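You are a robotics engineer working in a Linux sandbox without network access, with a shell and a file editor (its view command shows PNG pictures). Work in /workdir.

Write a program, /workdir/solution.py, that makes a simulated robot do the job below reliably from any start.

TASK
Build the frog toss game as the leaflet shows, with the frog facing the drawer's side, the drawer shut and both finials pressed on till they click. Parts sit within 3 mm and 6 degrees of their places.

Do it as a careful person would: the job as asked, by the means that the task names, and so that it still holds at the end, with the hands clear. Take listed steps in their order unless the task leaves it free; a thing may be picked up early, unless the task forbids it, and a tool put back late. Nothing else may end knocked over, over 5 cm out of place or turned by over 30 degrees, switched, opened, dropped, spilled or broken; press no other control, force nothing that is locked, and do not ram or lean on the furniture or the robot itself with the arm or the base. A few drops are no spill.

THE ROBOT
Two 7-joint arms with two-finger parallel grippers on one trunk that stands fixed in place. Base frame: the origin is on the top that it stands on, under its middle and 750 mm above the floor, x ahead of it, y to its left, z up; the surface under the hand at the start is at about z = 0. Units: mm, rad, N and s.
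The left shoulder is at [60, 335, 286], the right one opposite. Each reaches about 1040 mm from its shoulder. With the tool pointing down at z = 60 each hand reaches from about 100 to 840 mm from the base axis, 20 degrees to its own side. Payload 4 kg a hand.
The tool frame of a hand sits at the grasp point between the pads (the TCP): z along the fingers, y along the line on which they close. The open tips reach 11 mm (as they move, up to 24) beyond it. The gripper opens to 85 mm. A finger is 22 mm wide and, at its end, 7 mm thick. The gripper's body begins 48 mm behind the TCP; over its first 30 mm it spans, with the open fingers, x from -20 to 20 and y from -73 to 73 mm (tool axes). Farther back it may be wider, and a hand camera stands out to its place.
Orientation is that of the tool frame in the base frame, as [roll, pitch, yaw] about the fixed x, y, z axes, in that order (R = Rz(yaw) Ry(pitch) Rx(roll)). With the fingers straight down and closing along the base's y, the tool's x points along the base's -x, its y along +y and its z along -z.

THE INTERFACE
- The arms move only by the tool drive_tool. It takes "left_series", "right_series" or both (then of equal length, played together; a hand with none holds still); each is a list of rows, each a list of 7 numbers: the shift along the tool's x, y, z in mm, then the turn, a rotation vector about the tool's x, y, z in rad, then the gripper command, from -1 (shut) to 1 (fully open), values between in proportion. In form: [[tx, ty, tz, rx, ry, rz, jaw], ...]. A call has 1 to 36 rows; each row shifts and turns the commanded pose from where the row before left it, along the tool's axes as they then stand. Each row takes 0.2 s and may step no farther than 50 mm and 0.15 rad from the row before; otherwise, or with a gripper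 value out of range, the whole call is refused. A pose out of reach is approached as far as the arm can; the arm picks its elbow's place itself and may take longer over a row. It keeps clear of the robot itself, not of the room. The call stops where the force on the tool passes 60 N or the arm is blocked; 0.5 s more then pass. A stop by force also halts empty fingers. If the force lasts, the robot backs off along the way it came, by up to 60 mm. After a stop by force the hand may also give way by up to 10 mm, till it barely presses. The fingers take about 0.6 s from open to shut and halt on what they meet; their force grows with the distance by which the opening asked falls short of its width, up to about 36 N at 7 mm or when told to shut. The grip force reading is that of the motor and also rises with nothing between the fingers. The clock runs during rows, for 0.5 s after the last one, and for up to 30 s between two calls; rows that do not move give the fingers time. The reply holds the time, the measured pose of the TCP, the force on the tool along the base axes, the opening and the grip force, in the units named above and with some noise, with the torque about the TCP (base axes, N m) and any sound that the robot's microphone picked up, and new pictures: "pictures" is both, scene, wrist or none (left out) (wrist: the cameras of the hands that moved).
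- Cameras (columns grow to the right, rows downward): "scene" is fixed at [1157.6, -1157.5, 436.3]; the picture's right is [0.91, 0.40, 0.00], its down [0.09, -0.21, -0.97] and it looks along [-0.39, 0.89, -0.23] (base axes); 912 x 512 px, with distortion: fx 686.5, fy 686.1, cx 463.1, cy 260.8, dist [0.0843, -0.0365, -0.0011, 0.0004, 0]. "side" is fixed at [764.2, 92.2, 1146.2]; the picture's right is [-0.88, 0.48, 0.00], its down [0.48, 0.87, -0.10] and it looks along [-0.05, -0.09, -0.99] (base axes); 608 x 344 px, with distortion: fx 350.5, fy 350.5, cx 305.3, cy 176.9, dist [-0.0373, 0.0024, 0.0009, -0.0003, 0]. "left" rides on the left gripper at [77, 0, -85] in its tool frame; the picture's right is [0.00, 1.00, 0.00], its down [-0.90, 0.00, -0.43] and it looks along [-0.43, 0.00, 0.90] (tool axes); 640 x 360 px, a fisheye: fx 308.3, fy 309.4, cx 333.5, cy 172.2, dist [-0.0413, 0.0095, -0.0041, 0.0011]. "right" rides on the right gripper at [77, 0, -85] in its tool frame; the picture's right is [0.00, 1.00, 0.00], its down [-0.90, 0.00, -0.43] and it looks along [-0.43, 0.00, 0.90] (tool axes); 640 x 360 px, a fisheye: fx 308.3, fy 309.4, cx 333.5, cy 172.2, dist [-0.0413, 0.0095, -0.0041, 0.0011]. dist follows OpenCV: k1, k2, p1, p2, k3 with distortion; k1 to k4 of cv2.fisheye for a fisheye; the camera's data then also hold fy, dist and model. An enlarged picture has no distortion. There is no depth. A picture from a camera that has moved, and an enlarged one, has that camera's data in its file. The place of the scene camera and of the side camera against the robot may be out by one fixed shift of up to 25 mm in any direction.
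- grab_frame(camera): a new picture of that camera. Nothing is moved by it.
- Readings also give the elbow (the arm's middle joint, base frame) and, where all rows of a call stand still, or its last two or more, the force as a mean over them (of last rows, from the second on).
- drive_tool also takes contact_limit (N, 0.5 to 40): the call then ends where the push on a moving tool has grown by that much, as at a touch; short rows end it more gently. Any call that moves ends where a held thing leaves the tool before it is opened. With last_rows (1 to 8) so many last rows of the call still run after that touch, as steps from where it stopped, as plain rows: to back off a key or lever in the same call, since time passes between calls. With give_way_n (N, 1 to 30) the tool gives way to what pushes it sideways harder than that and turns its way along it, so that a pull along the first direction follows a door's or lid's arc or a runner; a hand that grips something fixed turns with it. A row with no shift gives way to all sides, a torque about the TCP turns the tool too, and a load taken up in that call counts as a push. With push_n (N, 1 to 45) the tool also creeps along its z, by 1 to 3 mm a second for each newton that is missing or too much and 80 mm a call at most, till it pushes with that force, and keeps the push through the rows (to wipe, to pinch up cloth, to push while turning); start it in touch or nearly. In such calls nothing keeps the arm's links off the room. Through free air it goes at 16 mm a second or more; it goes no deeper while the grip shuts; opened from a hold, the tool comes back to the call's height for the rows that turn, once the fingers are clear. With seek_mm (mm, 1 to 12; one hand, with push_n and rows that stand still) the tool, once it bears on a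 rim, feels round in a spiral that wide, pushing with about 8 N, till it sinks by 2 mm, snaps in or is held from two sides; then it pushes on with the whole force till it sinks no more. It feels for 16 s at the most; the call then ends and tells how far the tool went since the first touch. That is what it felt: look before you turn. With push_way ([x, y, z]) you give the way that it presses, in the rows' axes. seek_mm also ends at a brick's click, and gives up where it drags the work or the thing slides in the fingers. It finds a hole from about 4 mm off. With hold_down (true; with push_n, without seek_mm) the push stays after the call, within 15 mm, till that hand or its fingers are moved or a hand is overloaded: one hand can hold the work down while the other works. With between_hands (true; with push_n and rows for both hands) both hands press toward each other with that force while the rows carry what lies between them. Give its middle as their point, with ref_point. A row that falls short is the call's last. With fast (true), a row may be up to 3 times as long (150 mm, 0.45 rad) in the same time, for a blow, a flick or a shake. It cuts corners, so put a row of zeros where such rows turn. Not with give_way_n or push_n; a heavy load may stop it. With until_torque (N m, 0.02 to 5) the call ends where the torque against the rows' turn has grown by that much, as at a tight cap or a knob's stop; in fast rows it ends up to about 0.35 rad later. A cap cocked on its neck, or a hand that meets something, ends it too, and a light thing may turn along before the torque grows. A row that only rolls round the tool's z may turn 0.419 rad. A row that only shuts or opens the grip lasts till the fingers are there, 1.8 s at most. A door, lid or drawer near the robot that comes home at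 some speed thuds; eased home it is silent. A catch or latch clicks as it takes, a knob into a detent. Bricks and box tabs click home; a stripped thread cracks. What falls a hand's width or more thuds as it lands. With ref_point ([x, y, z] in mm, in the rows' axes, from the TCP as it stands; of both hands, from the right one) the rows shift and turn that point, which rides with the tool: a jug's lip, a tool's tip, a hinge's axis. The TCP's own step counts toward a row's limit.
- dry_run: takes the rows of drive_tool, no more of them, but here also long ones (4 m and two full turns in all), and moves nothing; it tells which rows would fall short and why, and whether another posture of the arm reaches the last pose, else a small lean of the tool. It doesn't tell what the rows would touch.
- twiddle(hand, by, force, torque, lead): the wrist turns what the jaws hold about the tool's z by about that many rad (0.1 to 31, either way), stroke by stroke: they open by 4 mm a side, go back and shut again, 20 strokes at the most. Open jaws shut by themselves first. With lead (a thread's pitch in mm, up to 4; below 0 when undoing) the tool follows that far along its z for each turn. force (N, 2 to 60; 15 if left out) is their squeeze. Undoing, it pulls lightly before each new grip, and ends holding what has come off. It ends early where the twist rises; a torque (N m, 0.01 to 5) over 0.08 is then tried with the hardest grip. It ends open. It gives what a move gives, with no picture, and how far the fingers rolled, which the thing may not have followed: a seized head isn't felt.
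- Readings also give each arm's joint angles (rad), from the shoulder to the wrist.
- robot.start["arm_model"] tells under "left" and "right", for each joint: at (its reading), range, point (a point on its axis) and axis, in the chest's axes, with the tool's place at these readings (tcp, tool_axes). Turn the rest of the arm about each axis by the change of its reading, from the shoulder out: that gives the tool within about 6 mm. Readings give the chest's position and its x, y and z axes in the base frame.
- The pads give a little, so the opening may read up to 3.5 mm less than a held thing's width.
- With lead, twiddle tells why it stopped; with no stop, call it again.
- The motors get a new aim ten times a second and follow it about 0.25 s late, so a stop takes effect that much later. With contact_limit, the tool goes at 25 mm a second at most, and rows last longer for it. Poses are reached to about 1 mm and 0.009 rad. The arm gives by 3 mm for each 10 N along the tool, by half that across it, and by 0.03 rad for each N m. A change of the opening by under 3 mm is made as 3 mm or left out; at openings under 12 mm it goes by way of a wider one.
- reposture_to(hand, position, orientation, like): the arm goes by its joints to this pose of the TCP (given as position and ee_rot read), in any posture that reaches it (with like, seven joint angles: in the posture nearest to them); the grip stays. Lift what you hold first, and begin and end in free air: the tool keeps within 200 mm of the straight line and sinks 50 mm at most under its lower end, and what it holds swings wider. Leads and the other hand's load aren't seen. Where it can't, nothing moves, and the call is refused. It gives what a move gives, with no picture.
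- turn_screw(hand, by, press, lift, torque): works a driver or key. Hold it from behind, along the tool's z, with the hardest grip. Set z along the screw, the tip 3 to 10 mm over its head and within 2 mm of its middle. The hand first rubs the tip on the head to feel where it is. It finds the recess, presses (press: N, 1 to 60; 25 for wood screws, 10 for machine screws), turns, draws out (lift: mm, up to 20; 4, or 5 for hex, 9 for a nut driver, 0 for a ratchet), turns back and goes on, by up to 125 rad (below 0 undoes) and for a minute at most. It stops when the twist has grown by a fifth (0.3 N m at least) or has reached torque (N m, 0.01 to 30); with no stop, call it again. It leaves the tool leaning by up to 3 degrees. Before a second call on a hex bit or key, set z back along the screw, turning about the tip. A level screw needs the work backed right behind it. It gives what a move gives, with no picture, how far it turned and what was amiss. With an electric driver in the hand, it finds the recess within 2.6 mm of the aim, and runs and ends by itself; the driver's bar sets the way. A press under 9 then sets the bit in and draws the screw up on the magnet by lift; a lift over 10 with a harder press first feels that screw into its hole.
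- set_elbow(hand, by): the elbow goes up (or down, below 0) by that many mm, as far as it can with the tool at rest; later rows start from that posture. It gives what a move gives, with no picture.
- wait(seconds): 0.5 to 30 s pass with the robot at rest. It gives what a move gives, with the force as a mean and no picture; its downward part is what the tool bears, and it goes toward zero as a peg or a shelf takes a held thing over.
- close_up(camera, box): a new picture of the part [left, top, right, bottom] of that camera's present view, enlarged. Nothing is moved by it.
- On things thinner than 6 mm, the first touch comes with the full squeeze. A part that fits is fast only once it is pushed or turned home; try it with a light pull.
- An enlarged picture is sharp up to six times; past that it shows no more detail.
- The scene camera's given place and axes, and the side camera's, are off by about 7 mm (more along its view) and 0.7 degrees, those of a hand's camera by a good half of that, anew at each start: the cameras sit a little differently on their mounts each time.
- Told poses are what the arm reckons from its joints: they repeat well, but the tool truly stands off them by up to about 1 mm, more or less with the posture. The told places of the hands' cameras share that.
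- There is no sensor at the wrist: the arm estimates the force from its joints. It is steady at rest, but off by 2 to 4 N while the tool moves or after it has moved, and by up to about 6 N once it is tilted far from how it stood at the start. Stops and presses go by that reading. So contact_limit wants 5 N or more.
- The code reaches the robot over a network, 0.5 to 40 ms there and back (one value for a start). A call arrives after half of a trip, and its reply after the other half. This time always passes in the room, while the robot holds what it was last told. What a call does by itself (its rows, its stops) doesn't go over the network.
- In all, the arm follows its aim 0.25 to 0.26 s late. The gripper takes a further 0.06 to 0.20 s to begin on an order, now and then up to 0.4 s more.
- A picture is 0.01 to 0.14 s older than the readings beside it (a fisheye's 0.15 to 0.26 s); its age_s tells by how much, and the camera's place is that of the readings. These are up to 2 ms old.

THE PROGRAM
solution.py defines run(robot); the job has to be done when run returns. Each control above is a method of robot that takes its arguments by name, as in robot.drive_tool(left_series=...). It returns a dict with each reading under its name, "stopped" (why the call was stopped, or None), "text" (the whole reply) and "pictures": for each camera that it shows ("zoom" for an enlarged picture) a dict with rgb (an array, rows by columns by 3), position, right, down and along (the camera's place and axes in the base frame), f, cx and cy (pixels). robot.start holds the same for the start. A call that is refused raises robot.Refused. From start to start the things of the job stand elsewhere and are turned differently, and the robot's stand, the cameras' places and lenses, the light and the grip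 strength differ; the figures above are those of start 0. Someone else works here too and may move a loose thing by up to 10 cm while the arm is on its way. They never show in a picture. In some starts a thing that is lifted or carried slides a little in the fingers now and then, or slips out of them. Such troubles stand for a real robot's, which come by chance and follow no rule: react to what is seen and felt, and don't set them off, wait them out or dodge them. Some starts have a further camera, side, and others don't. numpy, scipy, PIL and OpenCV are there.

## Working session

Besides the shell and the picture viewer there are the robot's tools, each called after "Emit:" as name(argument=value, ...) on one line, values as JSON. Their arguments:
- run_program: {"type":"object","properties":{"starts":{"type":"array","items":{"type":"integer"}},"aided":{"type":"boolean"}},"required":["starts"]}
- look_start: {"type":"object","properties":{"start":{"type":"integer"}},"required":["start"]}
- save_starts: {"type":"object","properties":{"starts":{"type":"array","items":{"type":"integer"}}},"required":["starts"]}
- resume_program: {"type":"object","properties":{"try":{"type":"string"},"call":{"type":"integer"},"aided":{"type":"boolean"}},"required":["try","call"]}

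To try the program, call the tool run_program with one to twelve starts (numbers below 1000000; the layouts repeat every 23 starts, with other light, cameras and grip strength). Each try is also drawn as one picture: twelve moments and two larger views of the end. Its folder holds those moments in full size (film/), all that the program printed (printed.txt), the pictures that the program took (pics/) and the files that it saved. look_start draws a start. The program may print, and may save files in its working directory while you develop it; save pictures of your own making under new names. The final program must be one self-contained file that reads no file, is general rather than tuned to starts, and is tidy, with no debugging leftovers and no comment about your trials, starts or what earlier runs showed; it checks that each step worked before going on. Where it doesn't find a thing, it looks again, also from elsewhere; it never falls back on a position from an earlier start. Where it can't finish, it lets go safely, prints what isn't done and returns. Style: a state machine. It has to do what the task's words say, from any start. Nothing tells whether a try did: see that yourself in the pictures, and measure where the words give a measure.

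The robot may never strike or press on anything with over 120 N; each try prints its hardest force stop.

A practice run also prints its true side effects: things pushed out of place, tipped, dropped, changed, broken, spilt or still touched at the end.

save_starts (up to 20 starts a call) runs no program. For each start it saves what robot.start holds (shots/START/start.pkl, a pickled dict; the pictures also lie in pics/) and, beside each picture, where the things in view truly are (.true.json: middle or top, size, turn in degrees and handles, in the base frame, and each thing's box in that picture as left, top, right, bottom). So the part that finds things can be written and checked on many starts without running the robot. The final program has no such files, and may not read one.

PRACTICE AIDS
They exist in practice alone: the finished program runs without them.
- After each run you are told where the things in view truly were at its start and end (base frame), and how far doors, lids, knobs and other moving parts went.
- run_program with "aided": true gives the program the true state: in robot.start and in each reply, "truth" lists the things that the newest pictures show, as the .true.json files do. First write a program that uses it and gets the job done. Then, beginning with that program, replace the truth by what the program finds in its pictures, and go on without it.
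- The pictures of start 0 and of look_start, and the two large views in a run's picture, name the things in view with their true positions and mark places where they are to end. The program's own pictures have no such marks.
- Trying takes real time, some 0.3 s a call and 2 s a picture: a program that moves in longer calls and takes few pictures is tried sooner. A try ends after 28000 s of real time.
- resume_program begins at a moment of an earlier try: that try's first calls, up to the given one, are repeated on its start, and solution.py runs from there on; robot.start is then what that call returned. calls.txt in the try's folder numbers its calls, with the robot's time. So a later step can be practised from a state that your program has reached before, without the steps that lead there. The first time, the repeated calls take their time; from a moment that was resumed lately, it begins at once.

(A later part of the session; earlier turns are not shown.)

```bash
cd /workdir; sed -n 1,260p src/80_builder.py
```

```text
# --------------------------------------------------------------------------------------
# The state machine. Each state does one thing, checks it, and gives the next state.
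# --------------------------------------------------------------------------------------

MOST_SETBACKS = 10      # for one step of the leaflet
HOVER = 22.0            # a part is carried to this far in front of its place
FINIAL_PUSH = 18.0      # N; under a harder push the finial would slide in the fingers
SEEN = 0.5              # a thing is where it is expected if this share of its edges is found


def held_chain(name, grip, point):
    """A chain for a held part's pose in the tool's frame. Flat pads leave a flat part few ways to move."""
    if name in ("frog", "finial"):
        return [Joint(grip @ shift(*point), 3, (8, 8, 8 if name == "frog" else 0.01)), shift(*-point)]
    return loose(grip, apply(grip, point), (3, 0.8, 3), (0.7, 5, 0.7))


class Builder:

    def __init__(self, robot):
        self.robot, self.scene, self.steps = robot, Scene(robot), leaflet_steps()
        self.plan = self.origin = self.hold = self.last_seen = None
        self.barred, self.cabinet_way, self.cabinet_moves = [], None, 0

    def run(self):
        state = self.survey
        while state:
            log("STATE", state.__name__, self.step and self.step.name)  # dev
            checkpoint(self, state)  # dev
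            try:
                state = state()
            except (Setback, self.robot.Refused) as trouble:
                state = self.after(trouble, self.recover)

    @property
    def step(self):
        """The first step of the leaflet that isn't done."""
        return next((step for step in self.steps if not step.done), None)

    @property
    def arm(self):
        return self.plan.arm

    def after(self, trouble, state):
        """Notes a setback; gives the state that deals with it, unless there were too many."""
        step = self.step or self.steps[-1]
        step.setbacks += 1
        print(f"{step.name}: {trouble}")
        log("SETBACK", trouble)  # dev
        return state if step.setbacks <= MOST_SETBACKS else self.give_up if step.setbacks <= MOST_SETBACKS + 2 else None

    def seat(self, step):
        """The step's place, as it is in the base frame now."""
        return (step.base.part if step.base else self.scene.cabinet).T @ step.place

    def way(self, step):
        return self.scene.cabinet.T[:3, :3] @ step.way

    def goal(self, step):
        """Where the hand is to leave the step's part."""
        return self.seat(step) @ shift(0, -DRAWER_LEFT_OUT, 1.5) if step.name == "drawer" else self.seat(step)

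    def seated(self, part):
        """The pose that the part has if it sits in the step's place."""
        if part.name in ("drawer", "wheel"):
            return part.T
        return min((self.seat(self.step) @ symmetry for symmetry in KINDS[part.name][2]), key=lambda T: apart(T, part.T)[1])

    def tool_before_entry(self, gap, lift=0.0):
        """The tool's pose with the held part lined up, this far from entering its place."""
        step = self.step
        part = moved(self.goal(step) @ self.plan.symmetry, lift * EZ - self.way(step) * (step.stroke + gap))
        return part @ inv(self.arm.grip)

    # ---- finding and planning ----

    def survey(self):
        self.scene.survey()
        return self.choose

    def choose(self):
        """Decides what is to be done next."""
        step = self.step
        if any(arm.load for arm in self.scene.arms):
            return self.check_grip
        if not step:
            return self.inspect
        if step.part:
            return self.shut_drawer if step.name == "drawer" else self.press_finial
        parts = [part for part in self.scene.loose if part.name == step.name]
        if not parts:
            return self.search
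        for part in parts:
            if step.takes(part, self.goal(step)):
                self.scene.build_in(part, self.seated(part))
                return self.accept(part)
        return self.make_room if step.name == "drawer" else self.plan_step

    def search(self):
        """Looks for a missing part: where it was last seen, then all over the table."""
        scene, name = self.scene, self.step.name
        spots = [] if self.last_seen is None else [self.last_seen]
        spots += [None] + [body.middle for body in [scene.cabinet] + scene.fixtures[:2]]
        for spot in spots:
            scene.survey() if spot is None else scene.search(spot)
            if any(part.name == name for part in scene.loose):
                return self.choose
        self.step.setbacks += 3
        return self.after("it wasn't found", self.choose)

    def make_room(self):
        """Sees to it that the cabinet stands where the drawer can go in and the hands can work."""
        scene, cabinet = self.scene, self.scene.cabinet
        others = [body for body in scene.obstacles if body is not cabinet]
        for place, in_the_way in cabinet_places(cabinet, scene.table, others, 12 + 25 * self.cabinet_moves)[::3]:
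            log("place", show(place), [b.name for b in in_the_way])  # dev
            if in_the_way:
                lane = Body(Shape([box(150, (-300, 115), (0, 50), UNKNOWN)], 1e3), place)
                self.plan = self.plan_rest(in_the_way[0], also=[lane])
            elif apart(place, cabinet.T)[0] < 0.5 and apart(place, cabinet.T)[1] < 0.5:
                return self.plan_step
            else:
                self.plan, self.cabinet_way = cabinet_plan(scene.arms, cabinet, place, others, self.barred) or (None, None)
            if self.plan:
                return self.approach
        return self.plan_step

    def plan_rest(self, part, goals=(), came_from=None, also=()):
        """A plan to put a part down on a free spot, the better to take it to a goal from there."""
        scene = self.scene
        spots = free_spots(scene.table, [b for b in scene.obstacles if b is not part] + list(also), [part.middle, scene.cabinet.middle], 3)
        return rest_plan(scene.arms, part, spots, scene.obstacles, self.barred, goals, came_from)

    def plan_step(self):
        """Chooses the part, the hand and the grasp. A part that can't go to its place at once is put down another way first."""
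        scene, step = self.scene, self.step
        parts = [part for part in scene.loose if part.name == step.name]
        goals = [self.goal(step) @ symmetry for symmetry in KINDS[step.name][2]]
        came_from = -self.way(step) * (step.stroke + HOVER)
        self.plan = best_plan(scene.arms, parts, [(goal, 0) for goal in goals], scene.obstacles, came_from, True, self.barred)
        if self.plan:
            self.plan.symmetry = inv(self.goal(step)) @ self.plan.target
        for part in parts if not self.plan or self.plan.cost > 11 else ():
            detour = self.plan_rest(part, goals[::len(goals) // 8 + 1], came_from)
            if detour and (not self.plan or detour.cost < self.plan.cost + 2 * self.plan.final):
                self.plan = detour
        return self.approach if self.plan else self.after("no grasp was found", self.survey)

    # ---- taking a part ----

    def approach(self):
        """Takes the open hand in front of the part, and looks whether it is still there."""
        scene, plan, arm, part = self.scene, self.plan, self.arm, self.plan.part
        arm.opening, self.last_seen = plan.opening, part.middle
        self.barred.append((arm.side, as_gripped(part) @ plan.tool))     # should it fail, another grasp comes first
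        scene.go(arm, as_gripped(part) @ plan.tool @ shift(z=-STANDOFF))
        view = scene.view(arm, apply(part.T, plan.point), min(2 * part.shape.radius + 60, 200))
        others = [body for body in scene.scenery if body is not part]
        spreads = ((3, 3, 0.1), (0.02, 0.02, 2)) if part is scene.cabinet else ((3, 3, 0.8), (1.5, 1.5, 4))
        found, share = settle([view], part.name, [part.T], spreads, others, (4, 2, 1))
        log("standoff", part.name, round(share, 2), found.middle - part.middle, round(apart(found.T, part.T)[1], 1))  # dev
        snap("standoff", [view], [found], others)  # dev
        if share < SEEN:
            return self.after(f"the {part.name} isn't where it was", self.look_again)
        part.T = found.T
        return self.grasp

    def look_again(self):
        if self.plan.part is self.scene.cabinet:
            return self.survey
        seat = self.goal(self.step) @ self.plan.symmetry
        near_seat = self.plan.final and np.linalg.norm(seat[:3, 3] - self.plan.part.T[:3, 3]) < 30
        if not self.scene.look_again(self.plan.part, [seat] * int(near_seat)):
            self.scene.search(self.last_seen)
        return self.choose

    def grasp(self):
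        plan, arm, part = self.plan, self.arm, self.plan.part
        tool = as_gripped(part) @ plan.tool
        arm.straight(tool @ shift(z=20 - STANDOFF))
        reached = arm.creep(tool, 4.0, 10)
        if reached:
            arm.set_opening(0)
        log("grasp", reached, arm.width, plan.width, (inv(tool) @ arm.T)[:3, 3], arm.force)  # dev
        if not reached or not plan.width - 5.5 < arm.width < plan.width + 4:
            self.let_go(plan.opening)
            return self.after(f"the fingers missed the {part.name}", self.look_again)
        part.T = self.origin = as_gripped(part)
        arm.load, arm.grip, arm.held_width = part, inv(tool) @ part.T, arm.width
        arm.clicked, self.hold = False, held_chain(part.name, arm.grip, plan.point)
        return self.shift_cabinet if part is self.scene.cabinet else self.lift

    def let_go(self, opening):
        """Opens the fingers and draws them back."""
        arm = self.arm
        arm.load = None
        arm.set_opening(opening)
        arm.creep(arm.aim @ shift(z=-25), 5.0, 15)
        arm.straight(arm.aim @ shift(z=25 - STANDOFF), rest=2)
        arm.resettle()

    def lift(self):
        arm = self.arm
        if not arm.creep(moved(arm.aim, 40 * EZ), 4.0, 25):
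            raise Setback(f"the {arm.load.name} didn't come up: {arm.stopped}")
        return self.check_grip

    def measure_grip(self, watched):
        """Fits the held part in its own hand's camera and, if that watches, in the other hand's."""
        scene, arm, part = self.scene, self.arm, self.arm.load
        point, size = part.middle + 12 * self.way(self.step), 2 * part.shape.radius + 75
        wobble = Joint(np.eye(4), 0.6, 0.08)
        views = [scene.view(arm, point, size, wobble) or scene.view(arm, wobble=wobble)]
        if watched:
            views += filter(None, [scene.view(scene.other(arm), point, size, Joint(np.eye(4), 1.0, 0.15))])
        chain, joint, results = [arm.T, wobble] + self.hold, self.hold[0], []
        before = joint.T
        for degrees, reaches in ((0, (3, 1.5, 1)), (0, (9, 6, 3, 1.5, 1)), (-15, (7, 4, 2, 1)), (15, (7, 4, 2, 1))):
            joint.T = before @ turn(before[1, :3], degrees)
            results.append((fit(views, [(part, chain)], [joint], scene.scenery, reaches)[0], joint.T))
            if results[-1][0] > GOOD_FIT:
                break
        share, joint.T = max(results, key=lambda result: result[0])
        shares = scene.measure(views, (3, 1.5, 1, 1), [(part, chain)], [joint]) if watched else {part: share}
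        part.T = chain_pose(chain)[0]
        arm.grip = inv(arm.T) @ part.T
        log("grip", part.name, len(views), np.array([r[0] for r in results]), np.array(list(shares.values())), off(joint), "wob", *[off(v.wobble)[:3] for v in views], "aim", (arm.T - arm.aim)[:3, 3])  # dev
        snap("grip", views, [part] + ([scene.cabinet] + list(scene.built)) * watched, scene.scenery)  # dev
        return shares

    def check_grip(self):
        arm = self.arm
        if arm.width < min(arm.held_width - 1.5, 4):
            return self.dropped
        self.measure_grip(False)
        return self.put_back if self.plan.failures > 1 else self.carry if self.plan.final else self.put_down

    def dropped(self):
        """Looks for a part that has slipped out of the fingers."""
        scene, arm, part = self.scene, self.arm, self.plan.part
        arm.load, self.last_seen = None, part.middle
        arm.set_opening(OPEN)
        if part is scene.cabinet:
            part.T = shift(*part.T[:2, 3]) @ turn(EZ, heading(part.T))
        else:
            scene.loose.remove(part)
            scene.search(self.last_seen)
        return self.after(f"the {part.name} slipped out of the fingers", self.survey if part is scene.cabinet else self.choose)

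    # ---- putting down ----

    def shift_cabinet(self):
        """Lifts the cabinet a little, takes it to its new place and looks where it has come to stand."""
        arm, cabinet = self.arm, self.scene.cabinet
        stops = [arm.aim] + [T @ inv(arm.grip) for T in self.cabinet_way]
        legs = [Leg(A, B) for A, B in zip(stops, stops[1:])]
        if not arm.can_follow(legs):
            self.let_go(self.plan.release)
```

```bash
cd /workdir; sed -n 260,500p src/80_builder.py
```

```text
            self.let_go(self.plan.release)
            return self.after("the arm can't take the cabinet that way", self.choose)
        if not arm.follow([T for leg in legs for T in leg.steps(0.4)]):
            raise Setback(f"the cabinet didn't get to its place: {arm.stopped}")
        self.cabinet_moves += 1
        log("carried", arm.force, arm.width, (arm.T - arm.aim)[:3, 3])  # dev
        down = moved(arm.aim, (self.origin @ inv(arm.grip) - arm.aim)[2, 3] * EZ)
        arm.straight(moved(down, 10 * EZ), 0.4)
        arm.creep(down, 2.0, 30)
        log("set down", arm.force, arm.width, (arm.T - arm.aim)[:3, 3])  # dev
        cabinet.T = shift(*cabinet.T[:2, 3]) @ turn(EZ, heading(cabinet.T))
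        self.let_go(self.plan.release)
        views = self.scene.look_round(apply(cabinet.T, (0, 0, DECK)), 330, 2, (), cabinet, (330,), (50, 65), [arm])
        before = cabinet.T  # dev
        self.scene.locate_cabinet(views)
        log("cabinet now", show(cabinet.T), np.array(apart(before, cabinet.T)))  # dev
        return self.choose

    def put_down(self):
        """Lowers the held part to its rest, lets go and looks how it has come to lie."""
        part = self.plan.part
        self.lower(self.plan.target)
        part.rests.append(self.plan.target[2, :3])
        self.step.regrasps += 1
        return self.look_again if self.step.regrasps < 4 else self.after(f"the {part.name} is hard to turn over", self.look_again)

    def lower(self, target):
        arm = self.arm
        tool = target @ inv(arm.grip)
        self.scene.go(arm, moved(tool, 30 * EZ))
        arm.creep(moved(tool, -0.5 * EZ), 2.5, 7)
        log("lowered", (arm.T - tool)[:3, 3], arm.force)  # dev
        self.last_seen = arm.load.middle
        self.let_go(self.plan.release)

    # ---- building a part in ----

    def carry(self):
        """Takes the part over its place, and the other hand to where it can watch."""
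        scene, arm, part = self.scene, self.arm, self.plan.part
        scene.go(arm, self.tool_before_entry(HOVER, 15 * (part.name == "drawer")))
        self.watch()
        return self.line_up

    def watch(self):
        scene, arm, part, step = self.scene, self.arm, self.plan.part, self.step
        seated = self.tool_before_entry(-step.stroke)
        passing = [Body(arm.gripper.shape, T) for T in (seated, between(arm.aim, seated, 0.5), seated @ shift(z=-STANDOFF))]
        points = apply(self.tool_before_entry(6) @ arm.grip, leading_corners(part.name))
        points = np.vstack([points, points + 10 * self.way(step) + 5 * EZ, part.middle])
        hidden_by = [body for body in scene.obstacles if body is not part]
        closing, far = arm.T[:3, 1], 170 + 1.2 * part.shape.radius

        def worth(sights):
            return -14 * np.abs(np.abs(sights @ closing) - 0.72) + 8 * sights[:, 2]

        legs = scene.find_vantage(scene.other(arm), points, hidden_by, worth, (far, far + 60, far + 130), (20, 30, 42), passing)
        scene.travel(scene.other(arm), legs)
        log("watch", legs and unit(points.mean(0) - (scene.other(arm).T @ arm.camera)[:3, 3]), closing)  # dev

    def line_up(self):
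        """Measures the part against its place and corrects, till it is right in front of it."""
        arm, part = self.arm, self.plan.part
        for _ in range(4):
            shares = self.measure_grip(True)
            if shares[self.scene.cabinet] < 0.35:
                return self.after("the cabinet isn't where it was", self.survey)
            if shares[part] < 0.35:
                self.plan.failures += 1
                return self.after(f"the {part.name} isn't seen in the hand", self.check_grip)
            tool = self.tool_before_entry(6)
            mm, degrees = apart(tool @ arm.grip, part.T)
            log("line up", (tool @ arm.grip - part.T)[:3, 3], round(degrees, 2))  # dev
            if mm < 2.5 and degrees < 1.5:
                return self.insert
            if not arm.creep(tool, 4.0, 12, rest=2):
                return self.back_off
        return self.insert

    def insert(self):
        arm, part, step = self.arm, self.plan.part, self.step
        depth = step.stroke
        arm.creep(self.tool_before_entry(2), 2.0, 12)
        log("entry", (arm.T - arm.aim)[:3, 3], arm.force)  # dev
        if arm.creep(self.tool_before_entry(-min(depth + 1, 10)), 1.5, 12) and depth >= 9:
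            log("entered", (arm.T - arm.aim)[:3, 3], arm.force)  # dev
            arm.creep(self.tool_before_entry(-depth - 1), 3.0, 12)
        log("inserted", (arm.T - self.tool_before_entry(-depth))[:3, 3], arm.force)  # dev
        if step.name == "finial" and arm.clicked:
            return self.release
        self.measure_grip(True)
        short = (self.goal(step) - part.T)[:3, 3] @ self.way(step)
        log("short", round(short, 2), (inv(self.goal(step) @ self.plan.symmetry) @ part.T)[:3, 3], round(misfit(part.name, part.T, self.goal(step))[1], 2))  # dev
        if short > {"drawer": 15, "finial": depth - 2}.get(step.name, 2.5):
            return self.back_off
        return self.push_finial if step.name == "finial" else self.release

    def back_off(self):
        arm = self.arm
        arm.creep(moved(arm.aim, self.way(self.step) * ((self.tool_before_entry(10) - arm.T)[:3, 3] @ self.way(self.step))), 3.0, 25, rest=2)
        arm.resettle()
        self.plan.failures += 0.5
        return self.after(f"the {self.plan.part.name} didn't go in", self.check_grip)

    def push_finial(self):
        """Pushes the finial on as hard as the fingers' hold allows."""
        self.arm.press(FINIAL_PUSH)
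        log("push", self.arm.force, self.arm.T[:3, 3], self.arm.width)  # dev
        return self.release

    def release(self):
        """Lets go of the part, and looks whether it sits in its place."""
        scene, step, part = self.scene, self.step, self.plan.part
        self.let_go(self.plan.release)
        self.last_seen, step.clicked = part.middle, part.name == "finial" and self.arm.clicked
        scene.build_in(part, self.seated(part))
        if self.look_at(part) > SEEN and step.takes(part, self.goal(step)) or step.clicked:
            return self.accept(part)
        scene.take_out(part)
        return self.after(f"the {part.name} doesn't sit in its place", self.look_again)

    def accept(self, part):
        step = self.step
        step.part, self.barred = part, []
        step.done = step.name != "drawer" and (step.name != "finial" or step.clicked)
        return self.choose

    def look_at(self, part):
        """Measures a built-in part from where the hands are. Gives the share of its edges found."""
        scene = self.scene
        views = [scene.view(arm, part.middle, 2 * part.shape.radius + 75, Joint(np.eye(4), 1.0, 0.15)) for arm in scene.arms]
        views = [view for view in views if view]
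        share = scene.measure(views, (4, 2, 1))[part]
        log("check", part.name, len(views), round(share, 2), (inv(self.seat(self.step)) @ part.T)[:3, 3], np.array(misfit(part.name, part.T, self.seat(self.step))))  # dev
        snap("check", views, [part, scene.cabinet], scene.scenery)  # dev
        return share

    def shut_fingers_at(self, options):
        """Takes the shut fingers of a hand to the easiest of some poses; each option lists the poses it has to reach."""
        costs = {(arm, k): awkwardness(arm.side, np.array(poses), 0).max() + 1.5 * (arm is not self.arm)
                 + apart(arm.T, poses[0])[1] / 90 + room(arm.side, poses[0], 0, self.scene.obstacles)[1]
                 for arm in self.scene.arms for k, poses in enumerate(options)}
        arm, k = min(costs, key=costs.get)
        if not np.isfinite(costs[arm, k]):
            raise Setback("no hand can get there")
        arm.opening = 0
        self.scene.go(arm, options[k][0] @ shift(z=-STANDOFF))
        if not arm.creep(options[k][0], 5.0, 12):
            raise Setback("something is in the fingers' way")
        return arm, options[k]

    def shut_drawer(self):
        """Pushes the knob with the side of the shut fingers."""
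        step, drawer, way = self.step, self.step.part, self.way(self.step)
        tools = [shift(0, -42, 22) @ turn(EX, lean) @ shift(z=12) @ turn(EZ, degrees) @ DOWN
                 for degrees in (-90, 90) for lean in (0, 12)]
        arm, (_, home) = self.shut_fingers_at([(drawer.T @ shift(y=-10) @ tool, self.seat(step) @ tool) for tool in tools])
        arm.creep(moved(home, -8 * way), 4.0, 15)
        arm.creep(moved(home, 3 * way), 1.5, 25)
        log("shut", (arm.T - home)[:3, 3], arm.force)  # dev
        self.scene.built[drawer].reset(step.place @ shift(y=min((arm.T - home)[:3, 3] @ way, 0)))
        arm.straight(moved(arm.aim, -12 * way))
        arm.straight(arm.aim @ shift(z=-STANDOFF), rest=2)
        arm.resettle()
        step.done = self.look_at(drawer) > SEEN and misfit("drawer", drawer.T, self.seat(step))[0] < 1.8
        return self.choose if step.done else self.after("the drawer isn't shut", self.choose)

    def press_finial(self):
        """Presses on the finial's top with the shut fingers till it clicks."""
        step, finial = self.step, self.step.part
        top = self.seat(step) @ shift(z=finial.shape.high[2] + finger_tip(0) + 10)
        arm, _ = self.shut_fingers_at([(top @ turn(EZ, degrees) @ turn(axis, lean) @ DOWN,) for degrees in range(0, 360, 30)
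                                       for axis, lean in ((EY, 0), (EY, -8), (EY, 8))])
        arm.clicked = False
        arm.creep(moved(arm.aim, -11 * EZ), 2.0, 8)
        for force in (30, 45):
            if not arm.clicked:
                arm.press(force)
                log("press", force, arm.force, arm.T[:3, 3] - top[:3, 3], arm.width)  # dev
        arm.straight(moved(arm.aim, STANDOFF * EZ), rest=2)
        arm.resettle()
        share = self.look_at(finial)
        step.done = arm.clicked or (step.setbacks > 0 and share > SEEN and misfit("finial", finial.T, self.seat(step))[0] < 1)
        return self.choose if step.done else self.after("the finial didn't click", self.choose)

    # ---- trouble, and the end ----

    def recover(self):
        for arm in self.scene.arms:
            if arm.T[2, 3] < 200:
                arm.creep(moved(arm.T, 40 * EZ), 5.0, 20, rest=2)
            arm.resettle()
        if self.plan and self.arm.load:
            self.plan.failures += 1
            return self.check_grip
        return self.survey

    def put_back(self):
        """Puts the held part back where it came from, to take it another way."""
        self.lower(self.origin)
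        return self.look_again

    def give_up(self):
        """Puts what the hand holds back where it came from."""
        if self.plan and self.arm.load:
            self.lower(self.origin)
        return self.finish

    def inspect(self):
        """Looks at the finished game from several sides."""
        scene, first = self.scene, self.steps[0]
        views = scene.look_round(apply(scene.cabinet.T, (0, -10, DECK + 20)), 380, 4, (), scene.cabinet, (400,), (45, 60))
        shares = scene.measure(views, (4, 2, 1))
        log("inspect", len(views), np.array(list(shares.values())), np.array(misfit("drawer", first.part.T, self.seat(first))))  # dev
        snap("inspect", views, list(scene.built), scene.scenery)  # dev
        if shares[first.part] > SEEN and misfit("drawer", first.part.T, self.seat(first))[0] > 1.8:
            first.done = False
            return self.after("it has come open", self.choose)
        for step in self.steps:
            step.done = shares[step.part] > 0.25
        return self.finish

    def finish(self):
        for arm in self.scene.arms:
            self.scene.park(arm)
        undone = [step.name for step in self.steps if not step.done]
        print("Not done: " + ", ".join(undone) if undone else "The game is built.")


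def run(robot):
    robot = Spy(robot)  # dev
    Builder(robot).run()
```

```bash
cd /workdir; cat src/60_grasps.py
```

```text
# --------------------------------------------------------------------------------------
# Grasps, and plans that take a part to its place or to a better rest on the table
# --------------------------------------------------------------------------------------

STANDOFF = 70.0       # the hand comes in straight from this far
MOST_LEAN = 72.0      # degrees between the fingers and straight down


def pinches(name):
    """Where the fingers may take a part: point, line of closing, width, how far the tips may reach
    past the point, and a cost."""
    if name == "drawer":
        return [((0, y, 24), EX, 70, (10,), cost) for y, cost in ((28, 0), (40, 1))]
    if name == "frog":
        return [((0, -12, 30), EX, 34, (9, 5), 0), ((0, 9, 9), EX, 46, (7.5, 3), 0.6), ((0, 0, -5), EX, 24, (3, 6), 4),
                ((0, 0, -5), EY, 16, (3, 6), 4)] + [((15 * s, 0, 1.5), EY, 52, (4, 10), 3) for s in SIDES]
    if name == "wheel":
        return [(turn(EX, a)[:3, 2] * 10, turn(EX, a)[:3, 1], 3, (5,), 0) for a in (0, 90, 180, 270)]
    if name == "bridge":
        found = [((0, y, 7), EX, 51, (6, 3.5), 1.5 + abs(y) / 5) for y in (0, -3, 3)]
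        found += [((22 * s, 0, 4), EX, 7, (4, 1), 4) for s in SIDES]
        for degrees in (0, -45, 45, -90, 90):
            outward = turn(EY, degrees)[:3, 2]
            found.append((22 * outward + 12 * EZ, EY, 12, (12, 7), abs(degrees) / 55))
            found += [(20 * outward + 12 * EZ, outward, 11, (4, 1), 5)] * (abs(degrees) < 90)
        return found
    if name == "finial":
        return [((0, 0, 13.5), turn(EZ, a)[:3, 0], 24, (8, 5.5), 0) for a in range(0, 180, 15)]
    if "post" in name:
        heights = ((98, 0), (78, 1), (55, 2)) if name == "tall post" else ((33, 0), (23, 0.5), (9, 2))
        found = [((0, 0, z), axis, 22, (16, 10, 5.5, 1, -3), cost) for axis in (EX, EY) for z, cost in heights]
        if name == "short post":
            found += [((0, 0, 15), EZ, 60, (6, 2), 4)] + [((0, 0, -8), axis, 12, (5, 1), 5) for axis in (EX, EY)]
        return found
    top = (lambda x: 70 - 0.397 * x) if name == "side fence" else (lambda x: SHAPES[name].high[2])
    return [((x, 0, top(x) - 8), EY, 6, (12, 7), abs(x) / 40) for x in (0, -30, 30, -62, 62, -80, 80)
            if abs(x) < SHAPES[name].high[0] - 25]


class Grasps:
    """All the grasps of one kind of part: tool poses in the part's frame, widths, pinched points and costs."""

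    def __init__(self, name):
        self.shape, rows = SHAPES[name], []
        for point, axis, width, bites, cost in pinches(name):
            first = -EZ if abs(axis[2]) < 0.01 else unit(np.cross(axis, EX if abs(axis[0]) < 0.5 else EY))
            for degrees, sign, (k, bite), aside in itertools.product(range(0, 360, 10), SIDES, enumerate(bites), (0, -4, 4)):
                z, y = turn(axis, degrees)[:3, :3] @ first, sign * axis
                x = np.cross(y, z)
                tool = pose(np.c_[x, y, z], point - z * (finger_tip(width) - bite) + x * aside)
                rows.append((tool, width, point, cost + 0.5 * k + abs(aside) / 6))
        self.tools, self.widths, self.points, self.costs = (np.array(column) for column in zip(*rows))
        self.fits = functools.lru_cache(maxsize=None)(self.fits)

    def fits(self, k):
        """Whether the open hand gets there without touching the part."""
        spheres = spread(backed(self.tools[k], (0, 8, 16, 30)), gripper(self.widths[k] + 8).fine)
        return gaps(spheres, [Body(self.shape, np.eye(4))], 3, table=False).min() > 1.8


grasps_of = functools.lru_cache(maxsize=None)(Grasps)


def backed(T, distances):
    return np.array([T @ shift(z=-d) for d in distances])


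def awkwardness(side, tools, widths):
    """A cost for each tool pose; infinite where the arm can't take it or the hand would meet the table."""
    cost, (x, y, z, height) = np.full(len(tools), np.inf), tools[:, 2].T
    lean = np.degrees(np.arccos(np.clip(-z, -1, 1)))
    tips = height + z * finger_tip(widths) - 11 * np.abs(x) - (widths / 2 + 11) * np.abs(y)
    near = np.flatnonzero((lean < MOST_LEAN) & (tips > 1) & (height + 100 * x - 82 * z > 3))
    joints, _, slack = posture(side, tools[near])
    slack = np.minimum(slack, posture(side, tools[near] @ shift(z=-STANDOFF))[2])
    cost[near] = np.where(slack > 0.03, (lean[near] / 28) ** 2 + 2 * np.maximum(np.abs(joints[:, 6]) - 1.8, 0)
                          + 5 * np.maximum(0.3 - slack, 0) + np.maximum(-side * tools[near, 1, 3] - 120, 0) / 40, np.inf)
    return cost


def placing_cost(side, target, came_from, grasps, index=slice(None)):
    """The awkwardness of some grasps with the part at a target; the arm has to reach where it comes from as well."""
    costs = awkwardness(side, target @ grasps.tools[index], grasps.widths[index])
    usable = np.flatnonzero(np.isfinite(costs))
    costs[usable[posture(side, moved(target, came_from) @ grasps.tools[index][usable])[2] < 0.03]] = np.inf
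    return costs


def room(side, tool, width, bodies, came_from=None):
    """How the hand fits at a pose and on its way in: the opening to use, and a cost that is infinite if it doesn't."""
    poses = backed(tool, np.r_[7:40:8, 50, STANDOFF])
    if came_from is not None:
        poses = np.concatenate([poses, [moved(tool, came_from * share) for share in np.linspace(0.1, 1, 8)]])
    if gaps(limb_spheres(posture(side, poses[::3])[1], poses[::3]), bodies, 26).min() > 25:
        for extra, margin, cost in ((16, 3.5, 0), (9, 2.5, 0.8), (8, 1.0, 2)):
            opening = int(np.clip(width + extra, 14, OPEN))
            hands = np.vstack([gripper(opening).fine, gripper(width).fine[::3]])
            if all(gaps(spread(some, hands), bodies, margin + 1).min() > margin for some in (tool, poses)):
                return opening, cost
    return None, np.inf


class Plan:
    """A part, the arm and grasp that take it, and the pose that it is to get."""

    def __init__(self, arm, part, tool, width, point, opening, target, release, final, cost=0.0):
        self.arm, self.part, self.tool, self.width, self.point = arm, part, tool, width, point
        self.opening, self.target, self.release, self.final, self.cost = opening, target, release, final, cost
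        self.symmetry = np.eye(4)     # the turn of the part against its place that doesn't show
        self.failures = 0


def as_gripped(part):
    """The part's pose once the fingers have shut on it: the wheel spins till a paddle stands up."""
    if part.name != "wheel":
        return part.T
    spin = (np.degrees(np.arctan2(part.T[2, 1], part.T[2, 2])) + 45) % 90 - 45
    return part.T @ turn(EX, -np.clip(spin, -20, 20))


def distrust(barred, side, tools):
    """A cost for tool poses that are like those which have failed."""
    return sum(3 * np.exp(-(((tools - T)[..., :3, :] * [60, 60, 60, 1] / 35) ** 2).sum((-1, -2))) for s, T in barred if s == side)


def best_plan(arms, parts, targets, bodies, came_from, final, barred=()):
    """The cheapest way to take one of the parts to one of the targets (pose, cost), or None."""
    options = []
    for arm, part in itertools.product(arms, parts):
        grasps = grasps_of(part.name)
        taking = grasps.costs + awkwardness(arm.side, as_gripped(part) @ grasps.tools, grasps.widths)
        taking += distrust(barred, arm.side, as_gripped(part) @ grasps.tools)
        usable = np.flatnonzero(np.isfinite(taking))
        for target, extra in targets:
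            costs = taking[usable] + extra + 1.2 * placing_cost(arm.side, target, came_from, grasps, usable)
            options += [(costs[i], arm, part, usable[i], target) for i in np.flatnonzero(np.isfinite(costs))]
    options.sort(key=lambda option: option[0])

    @functools.lru_cache(maxsize=None)
    def room_to_take(arm, part, k):
        grasps, others = grasps_of(part.name), [b for b in bodies if b is not part]
        return room(arm.side, as_gripped(part) @ grasps.tools[k], grasps.widths[k], others, 40 * EZ) if grasps.fits(k) else (0, np.inf)

    best, least, tried = None, np.inf, 0
    for cost, arm, part, k, target in options:
        if cost >= least or tried > 400:
            break
        opening, taking = room_to_take(arm, part, k)
        if cost + taking < least:
            grasps, others, tried = grasps_of(part.name), [b for b in bodies if b is not part], tried + 1
            release, placing = room(arm.side, target @ grasps.tools[k], grasps.widths[k], others, came_from)
            if cost + taking + placing < least:
                least = cost + taking + placing
                best = Plan(arm, part, grasps.tools[k], grasps.widths[k], grasps.points[k], opening, target, release, final, least)
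    log("plan", best and (best.arm.name, best.part.name, best.point, best.width, best.opening, best.release, "lean", round(angle((best.part.T @ best.tool)[:3, 2], -EZ)), round(angle((best.target @ best.tool)[:3, 2], -EZ))), round(least, 2), len(options), tried)  # dev
    return best


# For each kind, the directions in its own frame that point up when it rests on the table, and a cost
RESTS = {"frog": [((0, 0.41, 0.91), 0), ((0, -0.41, 0.91), 0), ((0.57, 0, 0.82), 1), ((-0.57, 0, 0.82), 1),
                  ((0, 0.96, 0.26), 6), ((0.98, 0.04, -0.19), 8), ((-0.98, 0.04, -0.19), 8)],
         "bridge": [(EZ, 0), (EY, 9), (-EY, 9)],
         "finial": [(EZ, 0)] + [(turn(EZ, a)[:3, :3] @ (0.99, 0, 0.11), 6) for a in range(0, 360, 30)],
         "short post": [(EZ, 0)] + [(s * axis, 6) for axis in (EX, EY) for s in SIDES],
         "tall post": [(s * axis, 0) for axis in (EX, EY) for s in SIDES]}


def resting(name, up, spot, degrees):
    """The pose of a part that rests at a spot."""
    shape, T = SHAPES[name], turn(EZ, degrees) @ aligning(up, EZ)
    return moved(T, spot - np.r_[apply(T, shape.middle)[:2], apply(T, shape.vertices)[:, 2].min()])


def free_spots(table, bodies, near, count):
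    """Bare spots of the table and the trays, those with much room, within easy reach and near some points first."""
    spots = lattice((280, -620, 0), (760, 621, 1), 20.0).reshape(-1, 3)
    spots = spots[within(table, spots, 60)]
    level = np.ones(len(spots), bool)
    for tray in (body for body in bodies if body.name in HOLDERS):
        slab, local = tray.shape.solids[0], apply(inv(tray.T), spots)
        outside = np.maximum(slab.low - local, local - slab.high)[:, :2].max(1)
        spots[outside < 0, 2] = TRAY
        level &= np.abs(outside) > 40
    bodies = [Body(Shape(b.shape.solids[1:], 1e3), b.T) if b.name in HOLDERS else b for b in bodies]
    free = np.min([gaps(spheres_at(spots + z * EZ), bodies, 130, table=False) + z / 2 for z in (3, 30, 60)], axis=0)
    from_base = np.linalg.norm(np.abs(spots) - shoulder_of(1) * [1, 1, 0], axis=1)
    cost = np.mean([np.linalg.norm(spots - p, axis=1) for p in near], axis=0) / 6 - free + np.maximum(np.abs(from_base - 480) - 70, 0) / 2
    chosen = []
    for k in np.argsort(cost):
        if level[k] and free[k] > 45 and len(chosen) < count and all(np.linalg.norm(spots[k] - spot) > 120 for spot in chosen):
            chosen.append(spots[k])
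    return chosen


def rest_targets(arms, part, spots, goals, bodies, came_from):
    """Poses in which to put a part down, each with a cost for taking it on from there to a goal."""
    grasps, targets = grasps_of(part.name), []
    placing = {arm: np.array([grasps.costs + placing_cost(arm.side, goal, came_from, grasps) for goal in goals]) for arm in arms}

    @functools.lru_cache(maxsize=None)
    def has_room(arm, k):
        tool = goals[placing[arm][:, k].argmin()] @ grasps.tools[k]
        return grasps.fits(k) and np.isfinite(room(arm.side, tool, grasps.widths[k], bodies, came_from)[1])

    def onward(arm, T):
        usable = np.flatnonzero(np.isfinite(placing[arm].min(0)))
        costs = placing[arm][:, usable].min(0) + awkwardness(arm.side, T @ grasps.tools[usable], grasps.widths[usable])
        return next((costs[i] for i in np.argsort(costs)[:np.isfinite(costs).sum()] if has_room(arm, usable[i])), 25)

    for (up, cost), (k, spot), degrees in itertools.product(RESTS[part.name], enumerate(spots), range(0, 360, 45)):
        T = resting(part.name, up, spot, degrees)
        cost += k + min(onward(arm, T) for arm in arms) + 6 * sum(angle(up, before) < 10 for before in part.rests)
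        targets.append((T, cost))
        if part.name == "finial" and up[2] < 0.5:     # the fingers may need room under it
            targets.append((moved(T, 4.5 * EZ), cost + 3))
    return targets


def rest_plan(arms, part, spots, bodies, barred, goals, came_from):
    """A plan to put a part down so that it can be taken from there to one of the goals; failing that, so that
    it can be stood up from there; failing that, anyhow. Or None."""
    if part.name not in RESTS:
        return None
    others, plans = [body for body in bodies if body is not part], []
    upright = [resting(part.name, RESTS[part.name][0][0], spot, degrees) for spot in spots for degrees in range(0, 360, 90)]
    for goals, came_from, extra in ((goals, came_from, 0), (upright, 30 * EZ, 8)):
        targets = rest_targets(arms, part, spots, goals, others, came_from) if goals else []
        for _ in range(8):
            plan = best_plan(arms, [part], [(T, cost + extra) for T, cost in targets], bodies, 30 * EZ, False, barred)
            if not plan or (plan.cost > 25 + extra and plans):
                break
            if best_plan(arms, [Body(part.shape, plan.target, part.name)], [(goal, 0) for goal in goals], others, came_from, True):
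                return plan
            plans.append(plan)
            targets = [(T, cost) for T, cost in targets if (apart(T, plan.target) > np.array([20, 50])).any()]
    return plans[0] if plans else None


CABINET_GRASP = shift(0, 1, 79.5) @ DOWN     # through the frog's and the wheel's holes


def in_reach(side, spots):
    """Whether a hand that points down can work at these spots of the table."""
    return np.abs(np.linalg.norm(spots - shoulder_of(side)[:2], axis=-1) - 490) < 185


def cabinet_places(cabinet, table, bodies, cost_of_moving):
    """Places with room for building and for the drawer's way in, the best first, each with the things in the way."""
    grid = lattice((380, -200, -180), (640, 201, 180), 10.0).reshape(-1, 3)
    grid = np.vstack([(*cabinet.T[:2, 3], heading(cabinet.T)), grid])
    c, s = np.cos(np.radians(grid[:, 2])), np.sin(np.radians(grid[:, 2]))
    swing = np.abs((grid[:, 2] - heading(cabinet.T) + 180) % 360 - 180)
    cost = (np.linalg.norm(grid[:, :2] - cabinet.T[:2, 3], axis=1) / 10 + swing / 12 + np.abs(grid[:, 1]) / 10
            + np.maximum(np.abs(grid[:, 0] - 470) - 40, 0) / 4)
    cost[1:] += cost_of_moving
    for x, y in corners(130, 95, 0)[::2, :2]:
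        cost[~within(table, grid[:, :2] + np.c_[c * x - s * y, s * x + c * y], 15)] = np.inf
    for drawer in (body for body in bodies if body.name == "drawer"):
        sides = [side for side in SIDES if in_reach(side, apply(drawer.T, (0, 28, 0))[:2])] or SIDES
        cost[~np.any([in_reach(side, grid[:, :2] + 240 * np.c_[s, -c]) for side in sides], axis=0)] += 100
    in_the_way = {}
    for body in bodies:
        marks = apply(body.T, cover(body.shape.solids, 16, 0)[:, :3])
        marks = marks[np.unique(np.c_[np.rint(marks[:, :2] / 8), marks[:, 2] > TRAY + 1.5], axis=0, return_index=True)[1]]
        marks, live = marks[marks[:, 2] < 150], np.flatnonzero(np.isfinite(cost))
        offset = (marks[None, :, :2] - grid[live, None, :2]).astype(np.float32)
        x = np.abs(offset[..., 0] * c[live, None] + offset[..., 1] * s[live, None])
        y = offset[..., 1] * c[live, None] - offset[..., 0] * s[live, None]
        gap = np.maximum(x - 130, np.abs(y) - 95)
        lane = np.maximum(x - 105, np.abs(y + 190) - 95)[:, (marks[:, 2] > TRAY + 1.5) | (body.name not in HOLDERS)].min(1, initial=99)
        near = np.minimum(gap.min(1), 99 if body.name == "drawer" else lane)
        cost[live] += np.maximum(30 - near, 0) / 5 + np.maximum(70 - gap[:, marks[:, 2] > 100].min(1, initial=99), 0) / 8
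        in_the_way[body] = set(live[near < 10])
        cost[live[near < 10]] += 60 if body.name in SMALL_PARTS else np.inf
    return [(shift(*grid[k, :2]) @ turn(EZ, grid[k, 2]), [b for b in bodies if k in in_the_way[b]])
            for k in np.argsort(cost)[:300] if np.isfinite(cost[k])]


def cabinet_plan(arms, cabinet, place, bodies, barred):
    """A plan to shift the cabinet, and the poses that it passes, as low as its way allows; or None."""
    outline, start = cover(cabinet.shape.solids[:3], 10, 0), cabinet.T
    tools = [(arm, CABINET_GRASP @ flip) for arm in arms for flip in HALF_TURN]
    vias = [place[:3, 3], start[:3, 3]] + list(lattice((440, -80, 0), (660, 81, 1), 70.0).reshape(-1, 3))
    for height, via in itertools.product((16, 42, 68, 160), [None] + vias):
        stops = [start, place] if via is None else [start, pose(start[:3, :3], via), pose(place[:3, :3], via), place]
        stops = [moved(T, (height - T[2, 3]) * EZ) for T in stops]
        way = np.concatenate([Leg(A, B).samples(10, 4) for A, B in zip(stops, stops[1:])])
        reach = min(gaps(spread(T, outline), bodies, 9, table=False).min() for T in (stops[0], stops[-1]))
        if reach > 2 and all(gaps(spread(some, outline), bodies, 9, table=False).min() > min(6, reach - 0.5)
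                             for some in (way[::5], way)):
            costs = [awkwardness(arm.side, way @ tool, 53).max() + distrust(barred, arm.side, start @ tool) for arm, tool in tools]
            if np.isfinite(min(costs)):
                arm, tool = tools[int(np.argmin(costs))]
                return Plan(arm, cabinet, tool, 53, np.array([0, 1, 62.0]), 57, place, 57, False), stops
    return None
```

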